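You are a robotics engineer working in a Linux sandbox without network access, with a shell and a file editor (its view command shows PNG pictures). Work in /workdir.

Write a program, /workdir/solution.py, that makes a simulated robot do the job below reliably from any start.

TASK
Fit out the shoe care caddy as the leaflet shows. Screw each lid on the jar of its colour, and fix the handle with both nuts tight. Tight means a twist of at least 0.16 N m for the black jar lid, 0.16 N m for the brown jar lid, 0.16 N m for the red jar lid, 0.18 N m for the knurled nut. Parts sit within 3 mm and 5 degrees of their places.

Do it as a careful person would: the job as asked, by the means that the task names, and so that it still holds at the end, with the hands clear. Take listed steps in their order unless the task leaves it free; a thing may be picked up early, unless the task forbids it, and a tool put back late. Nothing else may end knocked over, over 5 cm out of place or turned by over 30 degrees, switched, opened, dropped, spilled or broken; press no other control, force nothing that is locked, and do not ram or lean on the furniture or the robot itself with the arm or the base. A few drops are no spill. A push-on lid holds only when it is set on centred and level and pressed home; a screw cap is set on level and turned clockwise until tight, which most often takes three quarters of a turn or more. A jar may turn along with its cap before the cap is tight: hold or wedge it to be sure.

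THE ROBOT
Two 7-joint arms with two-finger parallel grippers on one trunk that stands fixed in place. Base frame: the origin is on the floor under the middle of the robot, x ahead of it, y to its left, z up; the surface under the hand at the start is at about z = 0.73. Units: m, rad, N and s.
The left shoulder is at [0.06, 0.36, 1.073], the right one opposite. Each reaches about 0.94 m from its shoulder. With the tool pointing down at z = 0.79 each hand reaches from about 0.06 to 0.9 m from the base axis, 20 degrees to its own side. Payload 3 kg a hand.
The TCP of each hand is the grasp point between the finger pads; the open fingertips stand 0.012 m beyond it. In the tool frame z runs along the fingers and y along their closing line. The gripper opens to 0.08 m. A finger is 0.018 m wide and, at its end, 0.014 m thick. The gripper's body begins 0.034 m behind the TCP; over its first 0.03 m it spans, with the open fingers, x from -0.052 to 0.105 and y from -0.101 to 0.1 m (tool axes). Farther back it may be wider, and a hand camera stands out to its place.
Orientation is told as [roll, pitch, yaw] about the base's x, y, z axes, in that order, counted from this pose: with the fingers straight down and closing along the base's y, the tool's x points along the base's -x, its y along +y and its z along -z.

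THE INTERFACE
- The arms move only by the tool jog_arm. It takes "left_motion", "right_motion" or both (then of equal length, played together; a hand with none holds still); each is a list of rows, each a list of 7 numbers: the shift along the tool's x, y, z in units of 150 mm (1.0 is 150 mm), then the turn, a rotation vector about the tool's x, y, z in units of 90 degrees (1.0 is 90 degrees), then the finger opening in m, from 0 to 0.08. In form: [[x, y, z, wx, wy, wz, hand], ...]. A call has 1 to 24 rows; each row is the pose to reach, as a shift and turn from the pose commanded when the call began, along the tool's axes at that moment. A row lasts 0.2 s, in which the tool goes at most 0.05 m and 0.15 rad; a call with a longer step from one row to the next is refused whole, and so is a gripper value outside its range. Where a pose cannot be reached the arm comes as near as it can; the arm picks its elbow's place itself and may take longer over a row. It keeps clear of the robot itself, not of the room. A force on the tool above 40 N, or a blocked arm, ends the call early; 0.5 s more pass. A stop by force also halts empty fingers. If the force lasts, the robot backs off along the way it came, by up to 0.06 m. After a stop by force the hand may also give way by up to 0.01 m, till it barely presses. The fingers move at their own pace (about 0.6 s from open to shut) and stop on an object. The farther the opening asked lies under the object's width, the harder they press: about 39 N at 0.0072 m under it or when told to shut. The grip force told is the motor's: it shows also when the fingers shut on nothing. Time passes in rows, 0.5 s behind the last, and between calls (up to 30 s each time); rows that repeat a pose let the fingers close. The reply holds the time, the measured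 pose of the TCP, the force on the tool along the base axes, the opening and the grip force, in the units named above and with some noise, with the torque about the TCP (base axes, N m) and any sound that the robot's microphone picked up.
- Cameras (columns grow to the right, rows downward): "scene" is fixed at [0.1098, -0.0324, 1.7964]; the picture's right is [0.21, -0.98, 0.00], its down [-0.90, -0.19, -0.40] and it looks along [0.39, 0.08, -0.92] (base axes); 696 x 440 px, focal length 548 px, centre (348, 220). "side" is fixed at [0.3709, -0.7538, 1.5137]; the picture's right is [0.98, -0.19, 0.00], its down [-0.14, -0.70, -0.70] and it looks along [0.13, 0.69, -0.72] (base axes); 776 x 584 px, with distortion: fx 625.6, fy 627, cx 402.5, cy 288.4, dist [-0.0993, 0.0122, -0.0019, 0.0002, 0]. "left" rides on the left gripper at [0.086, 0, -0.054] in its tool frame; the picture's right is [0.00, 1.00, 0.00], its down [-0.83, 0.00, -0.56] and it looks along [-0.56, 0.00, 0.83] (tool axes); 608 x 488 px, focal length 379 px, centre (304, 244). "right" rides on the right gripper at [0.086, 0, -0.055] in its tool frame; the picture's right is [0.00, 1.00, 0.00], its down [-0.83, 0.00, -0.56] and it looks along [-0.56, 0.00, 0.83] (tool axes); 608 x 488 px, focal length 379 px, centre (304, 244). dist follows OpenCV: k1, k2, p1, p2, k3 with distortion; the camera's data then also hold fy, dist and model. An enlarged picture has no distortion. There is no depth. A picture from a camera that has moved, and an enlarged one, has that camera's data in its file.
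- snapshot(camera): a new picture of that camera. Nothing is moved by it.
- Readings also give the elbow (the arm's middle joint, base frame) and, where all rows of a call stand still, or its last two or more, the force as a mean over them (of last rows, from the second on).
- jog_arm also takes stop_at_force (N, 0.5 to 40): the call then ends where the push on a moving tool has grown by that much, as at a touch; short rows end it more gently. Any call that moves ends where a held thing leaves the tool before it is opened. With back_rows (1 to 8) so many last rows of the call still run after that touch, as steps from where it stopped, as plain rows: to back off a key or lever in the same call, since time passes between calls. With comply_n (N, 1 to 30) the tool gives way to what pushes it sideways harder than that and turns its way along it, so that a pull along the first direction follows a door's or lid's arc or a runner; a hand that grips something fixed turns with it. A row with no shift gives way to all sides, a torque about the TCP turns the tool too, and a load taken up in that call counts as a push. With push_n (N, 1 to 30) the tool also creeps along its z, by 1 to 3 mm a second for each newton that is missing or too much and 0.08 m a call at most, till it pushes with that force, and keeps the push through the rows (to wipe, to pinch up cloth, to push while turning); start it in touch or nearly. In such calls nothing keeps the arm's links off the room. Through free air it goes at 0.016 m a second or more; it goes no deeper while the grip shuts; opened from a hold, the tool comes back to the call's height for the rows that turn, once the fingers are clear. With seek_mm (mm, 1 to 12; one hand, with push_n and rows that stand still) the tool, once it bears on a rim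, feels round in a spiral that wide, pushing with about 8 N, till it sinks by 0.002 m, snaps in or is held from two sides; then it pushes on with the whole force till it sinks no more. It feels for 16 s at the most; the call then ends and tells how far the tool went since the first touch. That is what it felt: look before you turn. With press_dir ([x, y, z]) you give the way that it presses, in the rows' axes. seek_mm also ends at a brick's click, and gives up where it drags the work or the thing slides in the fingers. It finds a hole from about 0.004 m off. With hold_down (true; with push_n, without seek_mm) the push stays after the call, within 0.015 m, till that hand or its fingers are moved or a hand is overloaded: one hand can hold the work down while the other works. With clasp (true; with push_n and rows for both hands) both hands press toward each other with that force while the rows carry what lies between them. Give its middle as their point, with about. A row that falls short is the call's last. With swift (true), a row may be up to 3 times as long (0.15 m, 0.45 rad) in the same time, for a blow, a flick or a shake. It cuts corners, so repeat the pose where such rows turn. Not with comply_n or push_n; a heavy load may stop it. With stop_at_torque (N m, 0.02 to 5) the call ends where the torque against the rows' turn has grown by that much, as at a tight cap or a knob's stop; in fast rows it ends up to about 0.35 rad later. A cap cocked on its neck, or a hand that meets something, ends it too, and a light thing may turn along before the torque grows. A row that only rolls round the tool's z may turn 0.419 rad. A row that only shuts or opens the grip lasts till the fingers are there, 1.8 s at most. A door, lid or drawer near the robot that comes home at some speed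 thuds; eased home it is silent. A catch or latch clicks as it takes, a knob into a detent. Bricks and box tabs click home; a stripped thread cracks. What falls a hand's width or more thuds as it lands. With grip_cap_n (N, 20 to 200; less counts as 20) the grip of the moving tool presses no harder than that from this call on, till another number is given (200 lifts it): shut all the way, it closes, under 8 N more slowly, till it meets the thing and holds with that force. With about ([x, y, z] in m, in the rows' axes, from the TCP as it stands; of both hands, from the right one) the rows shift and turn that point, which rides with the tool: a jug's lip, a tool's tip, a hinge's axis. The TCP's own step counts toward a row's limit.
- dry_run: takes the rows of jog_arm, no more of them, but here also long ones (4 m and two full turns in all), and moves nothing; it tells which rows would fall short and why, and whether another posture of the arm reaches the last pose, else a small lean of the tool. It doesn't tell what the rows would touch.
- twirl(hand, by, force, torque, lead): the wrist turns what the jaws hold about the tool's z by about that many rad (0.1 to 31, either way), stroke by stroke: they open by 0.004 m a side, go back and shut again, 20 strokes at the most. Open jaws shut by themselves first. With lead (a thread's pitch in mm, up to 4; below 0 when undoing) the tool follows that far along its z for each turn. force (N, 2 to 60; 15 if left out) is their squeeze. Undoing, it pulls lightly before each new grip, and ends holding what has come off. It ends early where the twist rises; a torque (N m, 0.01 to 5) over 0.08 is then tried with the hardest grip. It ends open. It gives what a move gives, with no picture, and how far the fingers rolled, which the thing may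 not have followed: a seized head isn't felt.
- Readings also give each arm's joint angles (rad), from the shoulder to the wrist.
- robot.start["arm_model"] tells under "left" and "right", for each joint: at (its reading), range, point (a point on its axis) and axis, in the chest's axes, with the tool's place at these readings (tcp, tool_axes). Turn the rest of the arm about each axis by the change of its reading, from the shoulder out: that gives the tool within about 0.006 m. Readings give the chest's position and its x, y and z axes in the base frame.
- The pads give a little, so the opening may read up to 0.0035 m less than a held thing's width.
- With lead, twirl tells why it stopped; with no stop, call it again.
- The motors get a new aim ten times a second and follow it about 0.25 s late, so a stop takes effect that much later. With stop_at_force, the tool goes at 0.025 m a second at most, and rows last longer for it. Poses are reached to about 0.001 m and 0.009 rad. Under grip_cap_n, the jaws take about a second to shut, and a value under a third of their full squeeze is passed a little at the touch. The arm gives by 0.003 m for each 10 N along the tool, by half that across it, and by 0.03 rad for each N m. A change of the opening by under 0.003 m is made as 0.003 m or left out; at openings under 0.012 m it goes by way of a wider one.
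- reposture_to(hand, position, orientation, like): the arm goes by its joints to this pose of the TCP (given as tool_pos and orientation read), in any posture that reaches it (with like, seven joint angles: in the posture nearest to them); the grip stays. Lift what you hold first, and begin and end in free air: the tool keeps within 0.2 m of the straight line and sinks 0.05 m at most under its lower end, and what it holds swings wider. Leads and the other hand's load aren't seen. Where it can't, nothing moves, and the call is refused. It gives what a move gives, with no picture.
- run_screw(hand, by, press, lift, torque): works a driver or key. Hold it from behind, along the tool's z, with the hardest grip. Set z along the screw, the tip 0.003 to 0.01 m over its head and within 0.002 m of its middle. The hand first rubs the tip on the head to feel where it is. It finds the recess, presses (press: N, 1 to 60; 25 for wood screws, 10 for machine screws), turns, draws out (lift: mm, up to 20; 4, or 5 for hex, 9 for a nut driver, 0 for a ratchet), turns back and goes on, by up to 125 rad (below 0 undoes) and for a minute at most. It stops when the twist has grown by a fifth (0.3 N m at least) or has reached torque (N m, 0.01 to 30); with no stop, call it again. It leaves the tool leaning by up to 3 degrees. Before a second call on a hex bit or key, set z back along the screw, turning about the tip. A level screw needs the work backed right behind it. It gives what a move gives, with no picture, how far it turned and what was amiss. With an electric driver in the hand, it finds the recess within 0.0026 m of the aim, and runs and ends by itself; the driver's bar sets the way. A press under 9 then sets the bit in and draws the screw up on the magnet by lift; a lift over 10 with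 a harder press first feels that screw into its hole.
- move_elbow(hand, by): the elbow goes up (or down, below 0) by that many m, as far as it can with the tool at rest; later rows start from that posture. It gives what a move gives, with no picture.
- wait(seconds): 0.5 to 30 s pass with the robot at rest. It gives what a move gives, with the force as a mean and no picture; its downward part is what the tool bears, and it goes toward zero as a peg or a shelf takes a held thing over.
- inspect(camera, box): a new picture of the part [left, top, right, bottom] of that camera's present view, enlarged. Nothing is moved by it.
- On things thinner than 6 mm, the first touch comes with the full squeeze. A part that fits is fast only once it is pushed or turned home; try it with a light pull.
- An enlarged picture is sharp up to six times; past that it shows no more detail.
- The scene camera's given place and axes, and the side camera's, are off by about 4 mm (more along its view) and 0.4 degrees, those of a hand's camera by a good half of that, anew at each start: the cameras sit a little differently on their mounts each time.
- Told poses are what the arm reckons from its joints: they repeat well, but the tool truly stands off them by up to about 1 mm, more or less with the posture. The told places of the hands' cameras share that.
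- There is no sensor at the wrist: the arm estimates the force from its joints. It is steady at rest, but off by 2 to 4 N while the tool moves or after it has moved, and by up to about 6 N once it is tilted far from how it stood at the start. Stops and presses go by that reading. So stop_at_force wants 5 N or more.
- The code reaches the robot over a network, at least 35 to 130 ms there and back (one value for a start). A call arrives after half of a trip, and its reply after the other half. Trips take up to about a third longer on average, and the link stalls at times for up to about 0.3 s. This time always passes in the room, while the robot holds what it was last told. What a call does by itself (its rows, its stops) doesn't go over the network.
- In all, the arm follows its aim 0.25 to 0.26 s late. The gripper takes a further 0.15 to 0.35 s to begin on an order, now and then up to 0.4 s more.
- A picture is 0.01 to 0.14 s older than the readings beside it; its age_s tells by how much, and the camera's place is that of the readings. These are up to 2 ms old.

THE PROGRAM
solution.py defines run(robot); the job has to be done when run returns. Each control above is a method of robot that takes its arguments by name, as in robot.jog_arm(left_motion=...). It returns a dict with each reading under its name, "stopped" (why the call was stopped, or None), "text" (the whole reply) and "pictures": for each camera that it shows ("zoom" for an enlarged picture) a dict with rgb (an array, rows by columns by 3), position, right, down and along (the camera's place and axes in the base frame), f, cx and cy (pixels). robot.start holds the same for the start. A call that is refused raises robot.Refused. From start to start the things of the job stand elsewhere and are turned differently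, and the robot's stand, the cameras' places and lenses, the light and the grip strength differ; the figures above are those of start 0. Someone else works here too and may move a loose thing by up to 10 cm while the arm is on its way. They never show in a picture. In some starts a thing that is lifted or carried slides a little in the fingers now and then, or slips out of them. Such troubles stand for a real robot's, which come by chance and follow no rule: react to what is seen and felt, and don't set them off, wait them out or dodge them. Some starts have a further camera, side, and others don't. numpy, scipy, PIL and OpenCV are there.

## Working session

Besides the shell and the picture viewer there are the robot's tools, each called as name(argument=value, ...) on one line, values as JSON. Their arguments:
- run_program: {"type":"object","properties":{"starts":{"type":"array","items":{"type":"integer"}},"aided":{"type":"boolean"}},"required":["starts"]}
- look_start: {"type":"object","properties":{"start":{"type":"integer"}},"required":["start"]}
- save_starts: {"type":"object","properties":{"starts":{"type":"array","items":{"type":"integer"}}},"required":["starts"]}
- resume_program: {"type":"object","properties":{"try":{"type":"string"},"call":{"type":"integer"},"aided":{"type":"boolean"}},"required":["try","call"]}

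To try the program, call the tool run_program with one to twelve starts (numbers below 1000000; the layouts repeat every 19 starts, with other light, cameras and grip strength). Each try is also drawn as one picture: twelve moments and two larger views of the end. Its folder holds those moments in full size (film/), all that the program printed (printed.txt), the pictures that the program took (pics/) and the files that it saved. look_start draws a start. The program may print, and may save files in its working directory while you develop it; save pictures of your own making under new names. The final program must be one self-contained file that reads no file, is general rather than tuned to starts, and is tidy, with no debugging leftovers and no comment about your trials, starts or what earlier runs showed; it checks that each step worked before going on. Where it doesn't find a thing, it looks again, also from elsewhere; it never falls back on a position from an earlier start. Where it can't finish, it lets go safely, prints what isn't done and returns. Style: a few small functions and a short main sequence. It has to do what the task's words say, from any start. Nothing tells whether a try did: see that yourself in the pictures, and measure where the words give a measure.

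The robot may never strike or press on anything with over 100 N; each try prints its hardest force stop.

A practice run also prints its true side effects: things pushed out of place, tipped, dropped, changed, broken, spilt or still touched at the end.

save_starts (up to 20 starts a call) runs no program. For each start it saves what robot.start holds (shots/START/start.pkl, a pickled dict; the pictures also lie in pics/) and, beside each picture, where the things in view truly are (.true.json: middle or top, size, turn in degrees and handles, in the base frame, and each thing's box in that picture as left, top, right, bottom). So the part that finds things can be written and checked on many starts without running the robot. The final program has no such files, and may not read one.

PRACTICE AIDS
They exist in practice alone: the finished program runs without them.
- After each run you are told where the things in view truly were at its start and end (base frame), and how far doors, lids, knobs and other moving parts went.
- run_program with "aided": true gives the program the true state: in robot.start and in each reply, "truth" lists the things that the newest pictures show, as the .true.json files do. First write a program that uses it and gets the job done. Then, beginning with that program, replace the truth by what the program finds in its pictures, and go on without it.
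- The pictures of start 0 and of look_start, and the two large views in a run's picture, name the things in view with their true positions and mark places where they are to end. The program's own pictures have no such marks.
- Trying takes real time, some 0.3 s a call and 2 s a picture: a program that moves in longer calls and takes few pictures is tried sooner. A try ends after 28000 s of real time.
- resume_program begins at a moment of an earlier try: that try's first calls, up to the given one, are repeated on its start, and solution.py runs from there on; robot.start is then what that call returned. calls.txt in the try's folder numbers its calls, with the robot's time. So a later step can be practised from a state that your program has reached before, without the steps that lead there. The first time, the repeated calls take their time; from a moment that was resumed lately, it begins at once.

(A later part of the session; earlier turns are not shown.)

```bash
cd /workdir; cat src/f_find.py
```

```text
# ---------------------------------------------------------------- finding things

def likeness(tints, tint):
    return np.exp(-np.sum((tints - np.float32(tint)) ** 2, -1) / (2 * 0.25 ** 2))


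def grain(image):
    """For each pixel a vector as long as its squared contrast, at twice the angle of its gradient from the first axis."""
    image = np.log(np.maximum(image, 0) + 15)
    first_axis, second_axis = cv2.Sobel(image, -1, 0, 1), cv2.Sobel(image, -1, 1, 0)
    return np.sum(first_axis ** 2 - second_axis ** 2, 2), 2 * np.sum(first_axis * second_axis, 2)


class Sweep:
    """What the views agree on in space: level grids, one over the other, of edges in eight directions, of darkness and of tints."""
    CELL, LAYER = 0.003, 0.0055

    def __init__(self, views, low, high):
        self.views, self.low, self.layers = views, np.array(low), []
        self.size = np.ceil((np.array(high) - low)[:2] / self.CELL).astype(int)
        self.grid = np.dstack([*np.mgrid[:2 * self.size[0], :2 * self.size[1]] - 0.5, np.zeros(2 * self.size)]) * self.CELL / 2 + low

    def layer(self, points):
        total, count = np.zeros((9 + len(TINTS), *self.size), np.float32), 0.3
        for view in self.views:
            coarse = points[4::8, 4::8]
            seen = view.shows(coarse.reshape(-1, 3)).reshape(coarse.shape[:2]).astype(np.float32)
            if seen.any():
                seen, tints = cv2.resize(cv2.erode(seen, None), self.size[::-1]), view.tints(points[::2, ::2])
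                total += seen * np.array([*self.directions(view, points), view.darkness(points[::2, ::2]),
                                          *(likeness(tints, tint) for tint in TINTS.values())])
                count = count + seen
        return total / np.maximum(count, 2.3)

    def volume(self, count):
        """The lowest layers, so many of them."""
        self.layers += [self.layer(self.grid + UP * k * self.LAYER) for k in range(len(self.layers), count)]
        return np.stack(self.layers[:count], 1)

    @staticmethod
    def directions(view, points):
        a, b = grain(view.sample(view.pixels(points)))
        power = np.hypot(a, b) + 1e-6
        strength = power / (power + 0.12) * np.sqrt(power / cv2.dilate(power, np.ones((3, 3))))
        maps = [strength * np.maximum(-(a * np.cos(angle) + b * np.sin(angle)) / power, 0) ** 2 for angle in np.arange(8, dtype=np.float32) * np.pi / 4]
        maps = np.array([cv2.dilate(one, np.ones((4, 4)))[1::2, 1::2] for one in maps])
        return maps - maps.mean(0)

    def votes(self, shape, yaws, tint, lying):
        """For a shape so lying and turned by each yaw, the cells that speak for it: their grid, layer, x and y, from under its middle."""
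        index = shape.contour(shape.middle + lying[2])
        index = index[np.abs(shape.tangents[index] @ lying[2]) < 0.6]
        index = index[np.linspace(0, len(index) - 1, 60).astype(int)]
        marks = np.repeat(shape.crown, 2 * bool(tint), 0) if lying[2, 2] > 0.5 else BRISTLES
        points, tangents = np.vstack([shape.points[index], marks]), shape.tangents[index] @ lying.T
        for yaw in yaws:
            T = resting(shape, turn(UP * yaw) @ lying)
            grids = np.round((np.arctan2(tangents[:, 1], tangents[:, 0]) + yaw) * 8 / np.pi) % 8
            grids = np.r_[grids, np.full(len(marks), 8 + [None, *TINTS.values()].index(tint))]
            yield T, np.c_[grids, np.round(place(T, points) / [self.CELL, self.CELL, self.LAYER])[:, [2, 0, 1]]].astype(int)

    def search(self, shape, yaws, floors, tint=None, lying=np.eye(3)):
        """Poses, best first, for a shape so lying, turned by one of the yaws and resting on one of the lowest layers."""
        rim, (width, length) = int(shape.radius / self.CELL) + 2, self.size
        volume = self.volume(floors + 1 + int(np.ptp(shape.cloud @ lying[2]) / self.LAYER))
        volume = np.pad(volume, ((0, 0), (0, 1), (rim, rim), (rim, rim)))
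        best, which, poses = np.full((floors, *self.size), -99.0, np.float32), np.zeros((floors, *self.size), int), []
        for T, votes in self.votes(shape, yaws, tint, lying):
            score = np.zeros_like(best)
            for grid, z, x, y in votes + [0, 0, rim, rim]:
                score += volume[grid, z:z + floors, x:x + width, y:y + length]
            which[score > best], best = len(poses), np.maximum(best, score)
            poses.append(T)
        peaks = np.argwhere(best == maximum_filter(best, 5))
        return [moved(poses[which[z, x, y]], self.low + [x * self.CELL, y * self.CELL, z * self.LAYER])
                for z, x, y in peaks[np.argsort(-best[tuple(peaks.T)])[:150]]]


def resting(shape, R):
    """The pose at which a shape so turned rests on the origin."""
    return pose([*-(R @ shape.middle)[:2], -(shape.cloud @ R[2]).min()], R)


def raised(direction):
    """The least turn that makes a direction point up."""
    return turn(unit(np.cross(direction, UP) + [1e-9, 0, 0]) * np.arccos(np.clip(direction[2], -1, 1)))


def spacing(shape, T, others):
    """How far a shape at this pose stays from the nearest of the others, up to 0.01 m; below 0, how deep it enters."""
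    def gap(one, other, M):
        return -0.01 if other.gap(place(M, one.core), 0.001) < 0 else other.gap(place(M, one.cloud), 0.01)

    return min([0.01] + [min(gap(shape, other, inv(S) @ T), gap(other, shape, inv(T) @ S)) for other, S in others
                         if np.linalg.norm(place(S, other.middle) - place(T, shape.middle)) < other.radius + shape.radius + 0.01])


def nearest(views, point, others):
    """The views that show a place best."""
    views = [view for view in views if view.shows(point[None] + UP * 0.01, others[:1])[0]]
    return sorted(views, key=lambda view: np.linalg.norm(view.T[:3, 3] - point))[:10]


def judge(part, guess, views, others):
    """How well edges and colour bear out the part near a guess (0 to 1), and its pose. The first of the `others` is the caddy.

    A pose counts less if it is tilted, sunk into the table or in few views."""
    views = nearest(views, place(guess, part.shape.middle), others)
    T, share = fit(part.shape, guess, views, 0.005, (0.01, 0.25), others) if len(views) > 1 else (guess, 0.0)
    share, crown = share * min(0.6 + 0.1 * len(views), 1), place(T, part.shape.crown)
    facing = [view for view in views if part.shape in (LID, DAUBER, NUT) or unit(view.T[:3, 3] - crown[0]) @ T[:3, 2] > 0.4]
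    tints = [view.tints(crown[seen]) for view in facing for seen in [view.shows(crown, others)] if seen.any()]
    if part.tint and tints:
        colour = np.median(np.vstack(tints), 0)
        share *= 1 if part.tint == max(TINTS.values(), key=lambda tint: likeness(colour, tint)) else 0.55
        share += 0.1 * likeness(colour, part.tint) * (part.shape is NUT)  # knurling blurs its edges, but nothing else is of brass
    if part.shape is BRUSH and T[2, 2] < 0.7 and views:
        share *= 1 if np.median([view.darkness(place(T, BRISTLES)) for view in views]) > 0.3 else 0.55
    sunk = others[0][1][2, 3] - 0.013 - place(T, part.shape.cloud)[:, 2].min()
    return 0.0 if spacing(part.shape, T, others) < -0.003 else share - min(3 * (1 - T[2, 2]), 0.03) - 25 * max(sunk, 0), T


def climb(part, best, views, others):
    """Better a judged pose that is nearly right by trying it turned this way and that."""
    before = 0.3
    while before + 0.02 < best[0] < 0.65:
        before, T = best
        swings = 0.35 * np.array([[0, 0, 0], [1, 0, 0], [-1, 0, 0], [0, 1, 0], [0, -1, 0]])
        best = max([best] + [judge(part, about(place(T, part.shape.middle), swing) @ T, views, others) for swing in swings], key=first)
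    if part.shape is LONG and best[0] > 0.4:
        T = levelled(best[1], part.shape.middle) if tilt(best[1]) < 0.2 else best[1]
        flips = [T @ about(0.022 * UP, np.pi * axis) for axis in np.vstack([np.zeros(3), np.eye(3)])]
        best = max([judge(part, T @ pose([x, 0, 0]), views, others) for T in flips for x in (-0.004, 0, 0.004)
                    if T[2, 2] > -0.9], key=first)
    return best


def locate(part, sweep, others, roll=0.0):
    """The best score and pose for a part that stands about upright, or for the brush rolled over by this angle."""
    yaws = np.linspace(0, 2 * np.pi / part.sides, int(np.ceil(2 * np.pi * part.shape.radius / 0.008 / part.sides)), endpoint=False)
    guesses = (T for T in sweep.search(part.shape, yaws, 3, part.tint, turn([0, roll, 0])) if spacing(part.shape, T, others) > -0.006)
    judged = [(0.0, None)]
    for guess in itertools.islice(guesses, 40 if part.shape is SHORT else 12):
        judged.append(judge(part, guess, sweep.views, others))
        if judged[-1][0] > 0.68:
            return climb(part, judged[-1], sweep.views, others)
    return max((climb(part, best, sweep.views, others) for best in sorted(judged, key=first)[-3:]), key=first)


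# ---------------------------------------------------------------- finding what has fallen

def strokes(image):
    """How strong an edge runs through each pixel, for eight directions."""
    a, b = grain(image)
    power, direction = np.sqrt(np.hypot(a, b)), np.round(np.arctan2(-b, a) * 4 / np.pi) % 8
    return np.array([power * (direction == k) for k in range(8)])


def widened(maps, size):
    """Let each direction's map reach to its neighbours, in the picture and in direction."""
    maps = np.maximum(maps, np.maximum(np.roll(maps, 1, 0), np.roll(maps, -1, 0)))
    return np.array([cv2.dilate(one, np.ones((size, size))) for one in maps])


def expected(view, things):
    """The strokes that the view's former self, the known things and the fingers account for."""
    old = np.zeros((8, *view.size[::-1]), np.float32)
    if view.former:
        corners = place(view.T, 0.12 * np.array([[-1, -1, 3], [1, -1, 3], [1, 1, 3], [-1, 1, 3]]))
        warp = cv2.getPerspectiveTransform(*(np.float32(one.pixels(corners)) for one in (view.former, view)))
        old = strokes(cv2.warpPerspective(view.former.levels[0], warp, view.size.tolist(), borderMode=cv2.BORDER_REPLICATE))
    for k, (shape, T) in enumerate(things):
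        index = shape.contour(place(inv(T), view.T[:3, 3]))
        index = index[view.shows(place(T, shape.points[index]), things[:k] + things[k + 1:])]
        for a, b in zip(*(view.pixels(place(T, shape.points[index] + way * shape.tangents[index])) for way in (-0.002, 0.002))):
            cv2.line(old[round(np.arctan2(*(b - a)[::-1]) * 8 / np.pi) % 8], *np.round([a, b]).astype(int).tolist(), 9)
    shape, T = view.screens[0]
    for solid, layer in itertools.product(shape.solids, old):
        cv2.fillConvexPoly(layer, cv2.convexHull(view.pixels(place(T, solid.corners)).round().astype(np.int32)), 9)
    return old


def news(view, things):
    """For eight directions, how many pixels it is to the nearest sharp edge that was not to be expected."""
    now = strokes(view.levels[0])
    power = now.max(0)
    fresh = now > 0.12 + 1.5 * widened(expected(view, things), 5)
    fresh &= (power > 0.8 * cv2.dilate(power, np.ones((3, 3)))) & (power > 1.5 * cv2.GaussianBlur(power, (0, 0), 3))
    _, labels, stats, _ = cv2.connectedComponentsWithStats(np.uint8(fresh.any(0)))
    maps = np.array([cv2.distanceTransform(1 - one, cv2.DIST_L2, 3) for one in widened(np.uint8(fresh & (stats[labels, 4] > 8)), 1)])
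    maps = np.minimum(maps, 99) + np.maximum(4 - np.roll(maps, 4, 0), 0)
    return np.pad(maps[:, 1:-1, 1:-1], ((0, 0), (1, 1), (1, 1)), constant_values=99)


def agreement(shape, R, middles, views, maps, blur):
    """For many turns and places at once, how much of the shape's outline lies within `blur` metres of new edges."""
    index = np.linspace(0, len(shape.points) - 1, min(int(0.4 / blur), len(shape.points))).astype(int)
    total, count = 0, 0
    for view, distances in zip(views, maps):
        M, pixels = np.float32(view.T[:3, :3].T @ R), view.pixels(middles)
        points, tangents, one, other = (M @ np.float32(rows[index].T) for rows in (shape.points - shape.middle, shape.tangents, shape.one, shape.other))
        points += np.float32(place(inv(view.T), middles))[:, :, None]
        one, other = np.sum(one * points, 1) < 0, np.sum(other * points, 1) < 0
        depth = np.maximum(points[:, 2], 0.1)
        rays = points[:, :2] / depth[:, None]
        along = tangents[:, :2] - rays * tangents[:, 2:]
        x, y = (np.clip(view.centre[k] + 0.5 + view.f * rays[:, k], 0, view.size[k] - 1).astype(int) for k in (0, 1))
        away = distances[np.round(np.arctan2(along[:, 1], along[:, 0]) * (8 / np.pi)).astype(int) % 8, y, x] * depth / view.f
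        weight = ((one != other) + 0.5 * (one & other & shape.sharp[index])) * np.hypot(along[:, 0], along[:, 1])
        total += np.sum(weight * np.maximum(1 - away / blur, 0), 1) / (np.sum(weight, 1) + 0.03 * len(index))
        count += np.all((pixels > 0) & (pixels < view.size), 1)
    return total / np.maximum(count, 0.7 * len(views))


def sightings(views, maps, centre, reach, random):
    """Points in space, within reach of a point of the board, that lie on new edges in most views."""
    points, nearest_edges = [], [distances.min(0) for distances in maps]
    for view, distances in zip(views, nearest_edges):
        pixels = np.repeat(np.argwhere(distances < 1)[:, ::-1], 4, 0)
        rays = np.c_[(pixels - view.centre) / view.f, np.ones(len(pixels))] @ view.T[:3, :3].T
        points.append(view.T[:3, 3] + rays * (centre[2] + random.uniform(-0.011, 0.11, (len(rays), 1)) - view.T[2, 3]) / rays[:, 2:])
    points = np.vstack(points)
    points = points[np.linalg.norm((points - centre)[:, :2], axis=1) < reach]
    near = sum(np.exp(-distances[tuple(np.clip(view.pixels(points), 0, view.size - 1).round().astype(int).T[::-1])] / 2)
               for view, distances in zip(views, nearest_edges))
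    return points[np.argsort(-near)[:2000]]


def hunt(shape, views, maps, centre, reach):
    """Poses of every kind that put a shape on the new edges, best first: random ones, bettered by trial."""
    random, half = np.random.default_rng(), shape.high - shape.middle
    points = sightings(views, maps, centre, reach, random)
    if len(points) < 50:
        return []
    R = Rotation.random(20000, random).as_matrix()
    middles = random.choice(points, len(R)) - np.einsum("nij,nj->ni", R, random.choice(shape.points - shape.middle, len(R)))

    def rate(R, middles, blur):
        lowest = middles[:, 2] - (R[:, 2] @ (shape.middle - shape.cloud[::9]).T).max(1) - centre[2]
        return agreement(shape, R, middles, views, maps, blur) * (lowest > -0.013 - blur) * (lowest < 0.1)

    for count, blur, rounds in ((2000, 0.012, 15), (700, 0.006, 40), (200, 0.003, 70)):
        scores = rate(R, middles, blur)
        R, middles, scores = (rows[np.argsort(-scores)[:count]] for rows in (R, middles, scores))
        for _ in range(rounds):
            steps = blur * random.uniform(0.1, 0.7, (count, 1)) * random.normal(size=(2, count, 3))
            tried = R @ Rotation.from_rotvec(steps[0] / np.sqrt(half @ half - half ** 2)).as_matrix(), middles + 0.7 * steps[1]
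            trial = rate(*tried, blur)
            better = trial > scores
            R[better], middles[better], scores[better] = tried[0][better], tried[1][better], trial[better]
    return [pose(middles[k] - R[k] @ shape.middle, R[k]) for k in np.argsort(-scores)]


def distinct(part, guesses):
    """The poses that differ from all before them."""
    kept = []
    for T in guesses:
        marks = np.array([place(T @ S, [part.shape.low, part.shape.middle, part.shape.high]) for S in part.turns])
        if all(np.abs(marks - other).max((1, 2)).min() > 0.008 for other in kept):
            kept.append(marks[0])
            yield T


def turn_over(part, best, views, others):
    """Try a judged pose on the part's other sides too; of those that score much alike, take the one that explains most edges."""
    count, pivot = 8 if part.sides > 4 else 4, part.shape.crown.mean(0) if part.shape is NUT else part.shape.middle
    swings = [turn(UP * 2 * np.pi * k / count) @ [angle, 0, 0] for k in range(count) for angle in np.arange(2, count + 1, 2) * np.pi / count]
    judged = [best] + [judge(part, best[1] @ about(pivot, swing), views, others) for swing in swings]
    alike = [(score, T) for score, T in judged if score > max(judged, key=first)[0] - 0.06]
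    return max(alike, key=lambda one: (one[0] - 0.4) * sum(len(part.shape.contour(place(inv(one[1]), view.T[:3, 3]))) for view in views))
```

```bash
cd /workdir; cat src/g_plan.py src/h_bench.py
```

```text
# ---------------------------------------------------------------- planning

Way = collections.namedtuple("Way", "cost hand hold take put")
NO_WAY = Way(np.inf, None, None, None, None)


def ranked(bench, poses, opening, obstacles):
    """The tool poses at which the hand points downwards and is clear, with a cost for leaning and for being near things."""
    clear = [T for T in poses if T[2, 2] < -0.55 and clearance(T, opening, obstacles, 0.001) > 0.0003]
    return sorted(((0.006 / max(clearance(moved(T, UP * 0.008), opening, obstacles, 0.008), 0.0003) + 3 * (1 + T[2, 2])
                    + np.interp(clearance(T, opening, [(ROOM, bench.board)], 0.001), [-0.1, -0.001, 0], [7, 2, 0]), T) for T in clear), key=first)


def effort(hand, T):
    """The posture for a tool pose and what it costs; more on the other hand's side and where the hand has failed before."""
    q, cost = hand.posture(T)
    cost += np.interp(T[1, 3], [0.1, 0.15, 0.24], [0, 0.15, 1.5], right=np.inf) if hand.side == "right" else np.interp(T[1, 3], [-0.3, -0.1], [0.6, 0], left=np.inf)
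    return q, cost + sum(np.abs(S - T)[:3, :3].max() < 0.4 and np.abs(S - T)[:3, 3].max() < 0.02 for S in hand.shunned)


def easiest(hand, options, opening, obstacles, like=None):
    """Of ranked poses, the one that suits this hand best and that it can come to from above and from behind.

    With `like`, a tool pose, one is preferred from which the wrist has little to turn."""
    best, roll = (np.inf, None), None if like is None else hand.posture(like)[0][6]
    for cost, T in options:
        if cost < best[0]:
            q, awkward = effort(hand, T)
            cost += awkward + (0 if roll is None else 0.15 * abs(q[6] - roll))
            ways = [back(T, 0.03), back(T, 0.06), moved(T, UP * 0.03), moved(T, UP * 0.08), back(T, 0.12)]
            if (cost < best[0] and all(clearance(way, opening, obstacles, 0.001) > 0 for way in ways)
                    and all(np.isfinite(hand.posture(way)[1]) for way in (ways[-1], at_least(ways[-1], ALOFT), moved(T, UP * 0.12)))):
                best = cost, T
    return best


def landings(bench, part, goal, hold):
    """Ranked tool poses that put a part so held on the goal; better ones leave it in view, and a lid room to turn."""
    def hidden(T):
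        marks = place(T @ inv(hold.T), part.shape.top - 0.055 * UP * (part.shape is DAUBER))
        return np.any([shape.hides(place(inv(S), marks), place(inv(S) @ T, MOUNT[:3, 3])) for shape, S in bench.things(part, part.on)
                       if shape in (CADDY, DAUBER)], 0).mean()

    def cramped(T):
        turned_on = (about(T[:3, 3], UP * angle) @ T for angle in (-0.5, -0.2, 0.2, 0.5) if part.shape is LID)
        return sum(clearance(other, 0.066, bench.round_lid(part), 0.004) < 0.003 for other in turned_on)

    options = ranked(bench, [goal @ S @ hold.T for S in part.turns], hold.width + 0.006, bench.obstacles(part, part.on))
    return sorted(((cost + 3 * hidden(T) + 2 * cramped(T), T) for cost, T in options), key=first)


def grips(bench, part, hold):
    """Ranked tool poses that give this hold on the part as it lies."""
    return ranked(bench, [part.T @ S @ hold.T for S in part.turns], hold.gape, bench.obstacles(part))


def plan(bench, part):
    """The cheapest way for one hand to take the part straight to its spot."""
    best = NO_WAY
    for hold in sorted(part.holds, key=first):
        takes = grips(bench, part, hold) if hold.cost + 1.5 < best.cost else []
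        puts = landings(bench, part, bench.over(part), hold) if takes and hold.cost + takes[0][0] + 0.75 < best.cost else []
        for hand in bench.hands:
            put_cost, put = easiest(hand, puts, hold.width + 0.006, bench.obstacles(part, part.on))
            take_cost, take = easiest(hand, takes if put is not None else [], hold.gape, bench.obstacles(part), put)
            best = min(best, Way(hold.cost + take_cost + put_cost, hand, hold, take, put), key=first)
    return best


def endings(bench, part, hand):
    """The ways in which a hand that had got the part could put it on its spot, cheapest first."""
    ways = (Way(hold.cost + cost, hand, hold, None, put) for hold in part.holds for cost, put in
            [easiest(hand, landings(bench, part, bench.over(part), hold), hold.width + 0.006, bench.obstacles(part, part.on))])
    return sorted((way for way in ways if way.put is not None), key=first)[:5]


def meetings(bench, giver, other, point):
    """Poses of the giving hand that show a point of its load over the board's front, with both hands pointing inwards.

    `other`, the taking hand's pose, and the point are in the giver's tool frame."""
    apart = unit(UP - other[:3, 2])
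    for yaw, roll in itertools.product((0, -0.6, 0.6), np.arange(12) * np.pi / 6):
        R = turn(UP * yaw) @ turn([np.sign(giver.points[0, 1]) * np.pi / 2, 0, 0]) @ turn(UP * roll) @ raised(apart)
        if max(R[2, 2], R[2] @ other[:3, 2]) < 0.1:
            yield 2 + R[2, 2] + R[2] @ other[:3, 2] + abs(yaw) / 2, pose(place(bench.board, [-0.11, 0, 0.25]) - R @ point, R)


def handover(bench, part, giver, held, width, ways):
    """The best of the other hand's `ways` on from the giver's fingers, and the pose at which the giver is to offer the part."""
    best, fixed = (NO_WAY, None), bench.obstacles(part) + [(ROOM, bench.board)]
    pairs = [(way, held @ S @ way.hold.T) for way in ways for S in part.turns[::1 + len(part.turns) // 20]]
    pairs = [(way.cost + 0.01 / room + other[2, 2], way, other) for way, other in pairs if other[2, 2] < 0.6
             for room in [clearance(other, way.hold.gape, body(np.eye(4), width + 0.007))] if room > 0.003]
    for cost, way, other in sorted(pairs, key=first)[:8]:
        if all(clearance(back(other, away), way.hold.gape, body(back(np.eye(4), gone), width + 0.007)) > 0.002
               for away, gone in ((0.02, 0), (0.05, 0), (0, 0.02), (0, 0.05))):
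            for lean, T in meetings(bench, giver, other, place(held, part.shape.middle)):
                total = cost + lean + sum(hand.posture(back(S, away))[1] for hand, S in ((giver, T), (way.hand, T @ other)) for away in (0, 0.12)) / 2
                if total < best[0].cost and min(clearance(T, width, fixed), clearance(T @ other, 0.08, fixed)) > 0.01:
                    best = way._replace(cost=total, take=T @ other), T
    return best


def picks(bench, part):
    """The ways in which a hand can pick the part up at all, cheapest first."""
    options = [(hold, takes) for hold in part.holds + part.spare for takes in [grips(bench, part, hold)] if takes]
    options = sorted(options, key=lambda option: option[0].cost + option[1][0][0])[:150]
    ways = (Way(hold.cost + cost, hand, hold, take, None) for hold, takes in options for hand in bench.hands
            for cost, take in [easiest(hand, takes, hold.gape, bench.obstacles(part))])
    return sorted((way for way in ways if way.take is not None), key=first)


def plan_handover(bench, part, options):
    """The best of these picks from which the other hand can take the part on to its spot."""
    best = NO_WAY
    for giver, taker in (bench.hands, bench.hands[::-1]):
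        ways = endings(bench, part, taker)
        for pick in [pick for pick in options if pick.hand is giver and ways][:40]:
            if pick.cost + ways[0].cost + 3.5 < best.cost:
                onward = handover(bench, part, giver, inv(pick.hold.T), pick.hold.width, ways)[0]
                best = min(best, pick._replace(cost=pick.cost + onward.cost), key=first)
    return best


def cells(points):
    return np.clip((points[:, :2] + [0.2, 0.8]) / 0.002, 0, 799).astype(np.int32)


def relief(bench, part):
    """Maps of how high things stand, each wider than the last; a loose thing is allowed for everywhere."""
    heights = np.zeros((800, 800), np.float32)
    solids = [place(T, solid.corners) for shape, T in bench.things(part) for solid in shape.solids]
    for corners in sorted(solids, key=lambda corners: corners[:, 2].max()):
        cv2.fillConvexPoly(heights, cv2.convexHull(cells(corners)[:, ::-1].copy()), corners[:, 2].max())
    return [cv2.dilate(np.maximum(heights, bench.board[2, 3] + 0.046), np.ones((size, size))) for size in range(1, 14, 2)]


def arch(bench, hand, part, goal):
    """Tool poses that take the held part to above a tool pose: low, so round tall things rather than over them."""
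    maps, direct = relief(bench, part), hand.arc(goal)
    points = np.vstack([place(hand.held, part.shape.cloud), fingers(round(hand.opening * 1000)).cloud, PALM.cloud])

    def lowest(T):
        cloud, heights = place(T, points), maps[min(int(np.linalg.norm((T - goal)[:2, 3]) / 0.008), 6)]
        return T[2, 3] + 0.012 + np.max(heights[tuple(cells(cloud).T)] - cloud[:, 2])

    bulge, paths = np.minimum(2.5 * np.sin(np.linspace(0, np.pi, len(direct))), 1), []
    for aside, twist in itertools.product((0, -0.03, -0.06, -0.09, -0.12, 0.05, 0.1), (0, 0.3, -0.3)):
        path = [pose(T[:3, 3] + aside * share * bench.board[:3, 0], turn(UP * twist * share) @ T[:3, :3]) for T, share in zip(direct, bulge)]
        need = [lowest(T) for T in path]
        need[0], need[-1] = max(need[0], hand.T[2, 3]), max(need[-1], goal[2, 3])
        need = [min(max(need[:k + 2]), max(need[max(k - 1, 0):])) for k in range(len(path))]
        outside = np.mean([max(-0.14 - bench.on_board(part, T @ hand.held)[0], 0) for T in path])
        paths.append((max(need) + np.mean(need) + 0.4 * abs(aside) + 0.05 * abs(twist) + 2 * outside,
                      [moved(T, UP * (height - T[2, 3])) for T, height in zip(path, need)]))
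    return next(path for _, path in sorted(paths, key=first) if path is paths[0][1]
                or all(hand.posture(T)[1] < 2 and clearance(T, 0.08, [(ROOM, bench.board)]) > 0 for T in path[3:-3:3]))


def free_spots(bench, part, R=np.eye(3)):
    """Poses on the board at which the part, turned by R, has room: in front, or away from the edge if it rolls easily."""
    middle = [(0.25, 0), (-0.25, 0)] * (part.shape is DAUBER)
    for y, x in [*middle, *itertools.product((0, 0.055, -0.055, 0.17, -0.17, 0.25, 0.33), (-0.125, -0.188))]:
        T = bench.board @ pose([x, y, 0]) @ resting(part.shape, R)
        if spacing(part.shape, T, bench.obstacles(part)[2:]) > 0.008:
            yield T


def flat_spots(bench, part):
    """Free poses at which the part rests on the side that is lowest now, those first at which it lies along the board."""
    axis = np.argmax(np.abs(part.T[2, :3]))
    turns = [turn(UP * yaw) @ raised(np.eye(3)[axis] * np.sign(part.T[2, axis])) for yaw in np.arange(4) * np.pi / 2]
    return (T for R in sorted(turns, key=lambda R: np.ptp(part.shape.cloud @ R[0])) for T in free_spots(bench, part, R))


def footings(part, held):
    """Turns at which a part so held can be let go to land on its foot, with a cost for tilt, for lean and for lying across the board."""
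    turns = [(lean, downward(yaw, lean) @ held[:3, :3]) for yaw in np.arange(8) * np.pi / 4 for lean in np.arange(-2, 7) * 0.15]
    return sorted(((4 * max(tilt(R) - 0.15, 0) + abs(lean) + 20 * (part.sides < 5) * np.ptp(part.shape.cloud @ R[0]), R) for lean, R in turns
                   if tilt(R) < 0.85 and part.shape not in (LONG, SHORT, DAUBER)), key=first)


def standing_spots(bench, part, held):
    return (T for _, R in footings(part, held) for T in free_spots(bench, part, R))


def roomier(bench, part):
    """A short level shift, of those that are free for the part and not towards the table's edge, that gives room to take it."""
    obstacles = bench.obstacles(part)
    poses = [(T, hold.gape) for hold in part.spare for S in part.turns for T in [part.T @ S @ hold.T] if T[2, 2] < -0.92 and abs(T[2, 1]) < 0.3]
    poses = [(T, gape) for T, gape in poses if clearance(T, gape, obstacles[:2], 0.001) > 0]

    def free(shift):
        return (bench.on_board(part, moved(part.T, shift))[0] > min(bench.on_board(part, part.T)[0] - 0.001, -0.17)
                and all(spacing(part.shape, moved(part.T, share * shift + UP * 0.003), obstacles) > -0.001 for share in (0.3, 0.6, 1)))

    def room(shift):
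        gaps = sorted(max(clearance(moved(T, shift), gape, obstacles[2:], 0.005), 0) for T, gape in poses[::1 + len(poses) // 100])
        return sum(gaps[-5:]) + 0.3 * spacing(part.shape, moved(part.T, shift), obstacles[2:]) - 0.08 * np.linalg.norm(shift)

    shifts = (bench.board[:3, :3] @ [x, y, 0] / 1000 for x in (0, -8, 8, -18, 18, -30, 30, -60, 60) for y in (0, -12, 12, -30, 30, -60, 60) if x or y)
    return max(filter(free, shifts), key=room, default=None)


def route(bench, part):
    """A way for the part and what follows the take.

    That is to "insert" it, to "stand" it where it can be taken better, to "pass" it to the other hand, or to "lay" it in a free place."""
    way = plan(bench, part)
    if way.hand:
        return way, "insert"
    options = picks(bench, part)
    stands = [(way.cost + cost, way) for way in options for cost, _ in footings(part, inv(way.hold.T))[:1]]
    if stands:
        return min(stands, key=first)[1], "stand"
    way = plan_handover(bench, part, options)
    return (way, "pass") if way.hand else ((options + [NO_WAY])[0], "lay")


# ---------------------------------------------------------------- the bench

class Bench:
    """The two hands and what they know of the things on the table."""

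    def __init__(self, robot):
        self.robot, self.parts = robot, kit()
        self.hands = self.right, self.left = Hand(robot, "right"), Hand(robot, "left")
        self.board = self.caddy = None
        self.shoved, self.offering = False, []

    def things(self, *but):
        return [(CADDY, self.caddy)] + [(part.shape, part.T) for part in self.parts if part not in but and part.T is not None] + self.offering

    def obstacles(self, *but):
        return [(BOARD, self.board), (TABLE, self.board), (RACKS, self.board), *self.things(*but)]

    def beside(self, part, *but):
        """The things that a part cannot be inside of."""
        return self.things(part, *but) + [(RACKS, self.board)] * (part.shape not in (LONG, SHORT, DAUBER))

    def round_lid(self, lid):
        """What stands high enough to be in the way of fingers that turn a lid."""
        return [thing for thing in self.things(lid, lid.on) if thing[0] not in (LONG, SHORT, BRUSH, BLOCK)]

    def goal(self, part):
        """Where the part is to go: on the part that takes it, if there is one."""
        return part.on.T @ inv(part.on.spot) @ part.spot if part.on else self.caddy @ part.spot

    def over(self, part):
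        """Where the part is let go."""
        return moved(self.goal(part), UP * part.drop)

    def use(self, hand):
        """Park the other hand, out of this one's way, unless it holds something."""
        for other in self.hands:
            if other is not hand and other.held is None and np.linalg.norm(other.T[:3, 3] - PARKED[other.side][:3, 3]) > 0.02:
                other.travel(PARKED[other.side], 0.08)
        return hand

    def find_caddy(self):
        hand = self.use(self.right)
        for y in (0, -0.15, 0.1):
            hand.travel(vantage(np.array([0.52, y, TOP]), 0.48, 0, 0.25), 0.08)
            views = [hand.look()]
            guesses = Sweep(views, [0.25, -0.4, TOP], [0.9, 0.4, TOP]).search(CADDY, np.arange(-0.6, 0.61, 0.03), 1)
            share, T = max((fit(CADDY, T, views, 0.005, (0.01, 0.01, 0.001, 0.002, 0.002, 0.05))[::-1] for T in guesses[:4]), key=first)
            if share > 0.65:
                return T
        raise Trouble("the caddy is not to be seen")

    def calibrate(self, hand):
        """From views of the caddy all round, find how the camera sits on the hand and what colour it gives the board."""
        views = self.use(hand).look_round(place(self.caddy, [-0.01, 0, 0.02]), 0.3, self.board)
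        spread = (0.01, 0.01, 0.004, 0.002, 0.002, 0.03)
        for reach in (0.004, 0.002, 0.007):
            for view in views:
                view.T = view.told
            T, share = fit(CADDY, fit(CADDY, self.caddy, views, reach, spread)[0], views, 0.003, spread, mount=(0.002, 0.004))
            if share > 0.7:
                self.board = self.caddy = T
                wood = place(T, np.mgrid[-0.2:0.1:0.02, -0.38:0.38:0.02, 0:1].reshape(3, -1).T)
                hand.wood = np.median(np.vstack([view.tints(wood[view.shows(wood, self.things())]) for view in views]), 0)
                hand.correction = inv(views[0].told) @ views[0].T
                for view in views:
                    view.wood = hand.wood
                return views
        raise Trouble(f"the {hand.side} camera does not agree with itself about the caddy")

    def on_board(self, part, T):
        """Where the middle of the part at this pose is, as x and y in the board's frame."""
        return place(inv(self.board) @ T, part.shape.middle)[:2]

    def look_at(self, x, y, distance, hand=None):
        """Views of a place given in the board's frame, by the hand on that side unless one is named."""
        target = place(self.board, [np.clip(x, -0.2, 0.06), np.clip(y, -0.4, 0.34), 0])
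        return self.use(hand or (self.left if target[1] > 0.02 else self.right)).look_round(target, distance, self.board)

    def sweep(self, views, x=0.0, y=0.0, reach=0.6):
        return Sweep(views, self.board[:3, 3] + [max(x - reach, -0.3), max(y - reach, -0.65), -0.011],
                     self.board[:3, 3] + [min(x + reach, 0.36), min(y + reach, 0.58), 0])

    def survey(self):
        """Find the caddy, then the parts, large ones first."""
        self.board = self.caddy = self.find_caddy()
        for hand, y in zip(self.hands, (-0.28, 0.28)):
            hand.surveyed = self.calibrate(hand) + self.look_at(-0.07, y, 0.41, hand)
        sweep = self.sweep(self.right.surveyed + self.left.surveyed)
        for part in sorted(self.parts, key=lambda part: -part.shape.radius):
            score, T = locate(part, sweep, self.beside(part))
            part.T, part.sure = T if score > 0.4 else None, score > 0.62 and tilt(T) < 0.4

    def fixture(self, part, score, T):
        """Whether the survey's views bear a pose out about as well, although the part was elsewhere then."""
        return (part.origin is not None and np.linalg.norm(place(T, part.shape.middle) - part.origin) > 2 * part.shape.radius
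                and judge(part, T, self.right.surveyed + self.left.surveyed, [(CADDY, self.board)])[0] > score - 0.1)

    def spot(self, part, views, guess, reach, *but):
        """The best score and pose for a part, however it may lie, within reach of a guess; `but` are parts of unknown place."""
        others, (x, y) = self.beside(part, *but), self.on_board(part, guess)
        bare = part.shape is LID and judge(part.on, part.on.T, views, self.things(part, part.on, *but))[0] > 0.58
        apart, maps = others if bare else self.beside(part, part.on, *but), [news(view, others) for view in views]
        hunted = itertools.islice(distinct(part, hunt(part.shape, views, maps, place(self.board, [x, y, 0]), reach)), 12)
        sweep, rolls = self.sweep(views, x, y, reach), np.arange(4 if part.shape is BRUSH else 1) * np.pi / 2
        found = [judge(part, T, views, apart) for T in (guess, self.goal(part))] + [locate(part, sweep, others, roll) for roll in rolls]
        found += [judge(part, T, views, apart if part.shape is LID else others) for T in hunted]

        def merit(score, T):
            novelty = agreement(part.shape, T[None, :3, :3], place(T, [part.shape.middle]), views, maps, 0.003)[0]
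            return score + 0.5 * max(novelty - 0.2, 0) - 0.1 * (spacing(part.shape, T, self.obstacles(part)) > 0.006), T

        found = [merit(score, T) for score, T in found
                 if score > 0.2 and spacing(part.shape, T, self.obstacles()[:2]) > -0.004 and not self.fixture(part, score, T)]
        score, T = max(found + [(0.0, guess)], key=first)
        if score < 0.3:
            return 0.0, guess
        best = climb(part, turn_over(part, judge(part, T, views, apart), views, apart), views, apart)
        return 0.0 if self.fixture(part, *best) else max(score, best[0]) if views[0].former else best[0], best[1]

    def strayed(self, part, views):
        """The other loose parts that the views should show where they were, but do not."""
        return [other for other in self.parts if other is not part and other.T is not None and not other.inside
                and len(nearest(views, other.T[:3, 3], self.things())) > 2 and judge(other, other.T, views, self.things(other, part))[0] < 0.5]

    def leads(self, part):
        """Poses at which a part may be, each with the score that a closer look has to give it."""
        last = self.caddy if part.T is None else part.T
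        if part.T is not None:
            yield last, 0.68
        again = (self.use(hand).look_again() for hand in self.hands[::-1 if last[1, 3] > 0.02 else 1])
        anew = (self.look_at(x, y, 0.4) for x in (-0.12, 0.15) for y in (0.3, 0, -0.3))
        for views in itertools.chain(again, anew):
            self.track(views, part)
            score, T = self.spot(part, views, last, 1.0, *self.strayed(part, views))
            if score > 0.45:
                yield T, np.clip(1.2 - score, 0.48, 0.64)

    def search(self, part):
        """Find a part anew, and those next to it that it may have pushed. A place that turns up again needs less proof."""
        earlier = []
        for guess, enough in self.leads(part):
            views = self.look_at(*self.on_board(part, guess), 0.27)
            self.track(views, part)
            strayed = self.strayed(part, views)
            score, T = self.spot(part, views, guess, part.shape.radius + 0.06, *strayed)
            earlier.append(place(T, part.shape.middle))
            if score + 0.08 * sum(np.linalg.norm(point - earlier[-1]) < 0.005 for point in earlier[:-1]) > enough:
                part.T, part.sure = T, True
                part.inside = part.shape not in (LID, NUT) and self.within(part, 0.009, 12)
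                for other in strayed:
                    if np.linalg.norm((other.T - T)[:3, 3]) < 0.15:
                        score, found = self.spot(other, views, other.T, other.shape.radius + 0.05)
                        other.T, other.sure = found if score > 0.5 else other.T, score > 0.68
                return
        raise Trouble(f"the {part.name} is not to be seen")

    def confirm(self, part, guess, views):
        """Measure a part near a guess, whose height and tilt stand unless the views plainly tell otherwise."""
        others = self.things(part, part.on) if part.shape is LID else self.things(part)
        guess = levelled(guess, part.shape.middle) if tilt(guess) < 0.05 else guess
        T, share = refit(part.shape, guess, views, (0.003, 0.003, 0.0002, 0.002, 0.002, 0.1), (0.005, 0.005, 0.004, 0.05, 0.05, 0.1), others)
        part.sure = share > part.proof
        part.T = T if part.sure else guess
        part.inside = part.inside and part.sure and self.within(part, 0.009, 12)
        if not part.sure:
            part.proof = max(part.proof - 0.06, 0.42)
            raise Trouble(f"the {part.name} is not where it should be")

    def update(self, part, views, *but):
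        """Follow a part that may have been slid a little, if the views show it well enough."""
        T, share = fit(part.shape, part.T, views, 0.004, (0.003, 0.003, 0.0002, 0.002, 0.002, 0.05), self.things(part, *but))
        part.T = T if share > 0.5 else part.T

    def shift_caddy(self, T):
        for part in self.parts:
            if part.inside:
                part.T = T @ inv(self.caddy) @ part.T
        self.caddy = T

    def track(self, views, *but, reaches=(0.002, 0.006, 0.015)):
        """Measure the caddy anew, as it may have been shoved, and move along what is in it; tells whether it was seen."""
        for reach in reaches:
            T, share = fit(CADDY, self.caddy, views, reach, (reach, reach, 0.0005, 0.002, 0.002, 5 * reach), self.things(*but)[1:])
            if share > 0.6:
                self.shift_caddy(T)
                return True
        return False

    def review(self):
        """Measure the caddy and the loose parts in it from all round."""
        views = self.look_at(0, 0, 0.3)
        if not self.track(views):
            self.shift_caddy(self.find_caddy())
            self.track(views)
        self.shoved = False
        for part in self.parts:
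            if part.inside and part.shape is BLOCK:
                self.update(part, views)
            elif part.inside and part.shape in (LID, SPONGE, BRUSH, DAUBER):
                with contextlib.suppress(Trouble):
                    self.confirm(part, part.T, views)

    def miss(self, part):
        """The shift and the turn that would take the part's middle to its place in the caddy."""
        goal = self.caddy @ part.spot
        swings = [turn_of((goal @ S)[:3, :3] @ part.T[:3, :3].T) for S in part.turns]
        swing = min(swings, key=np.linalg.norm) if len(swings) < 5 else unit(np.cross(part.T[:3, 2], UP)) * tilt(part.T)
        return place(goal, part.shape.middle) - place(part.T, part.shape.middle), swing

    def within(self, part, distance, degrees):
        shift, swing = self.miss(part)
        return np.linalg.norm(shift * [1, 1, part.shape is not LID]) < distance and np.linalg.norm(swing) < np.radians(degrees)
```

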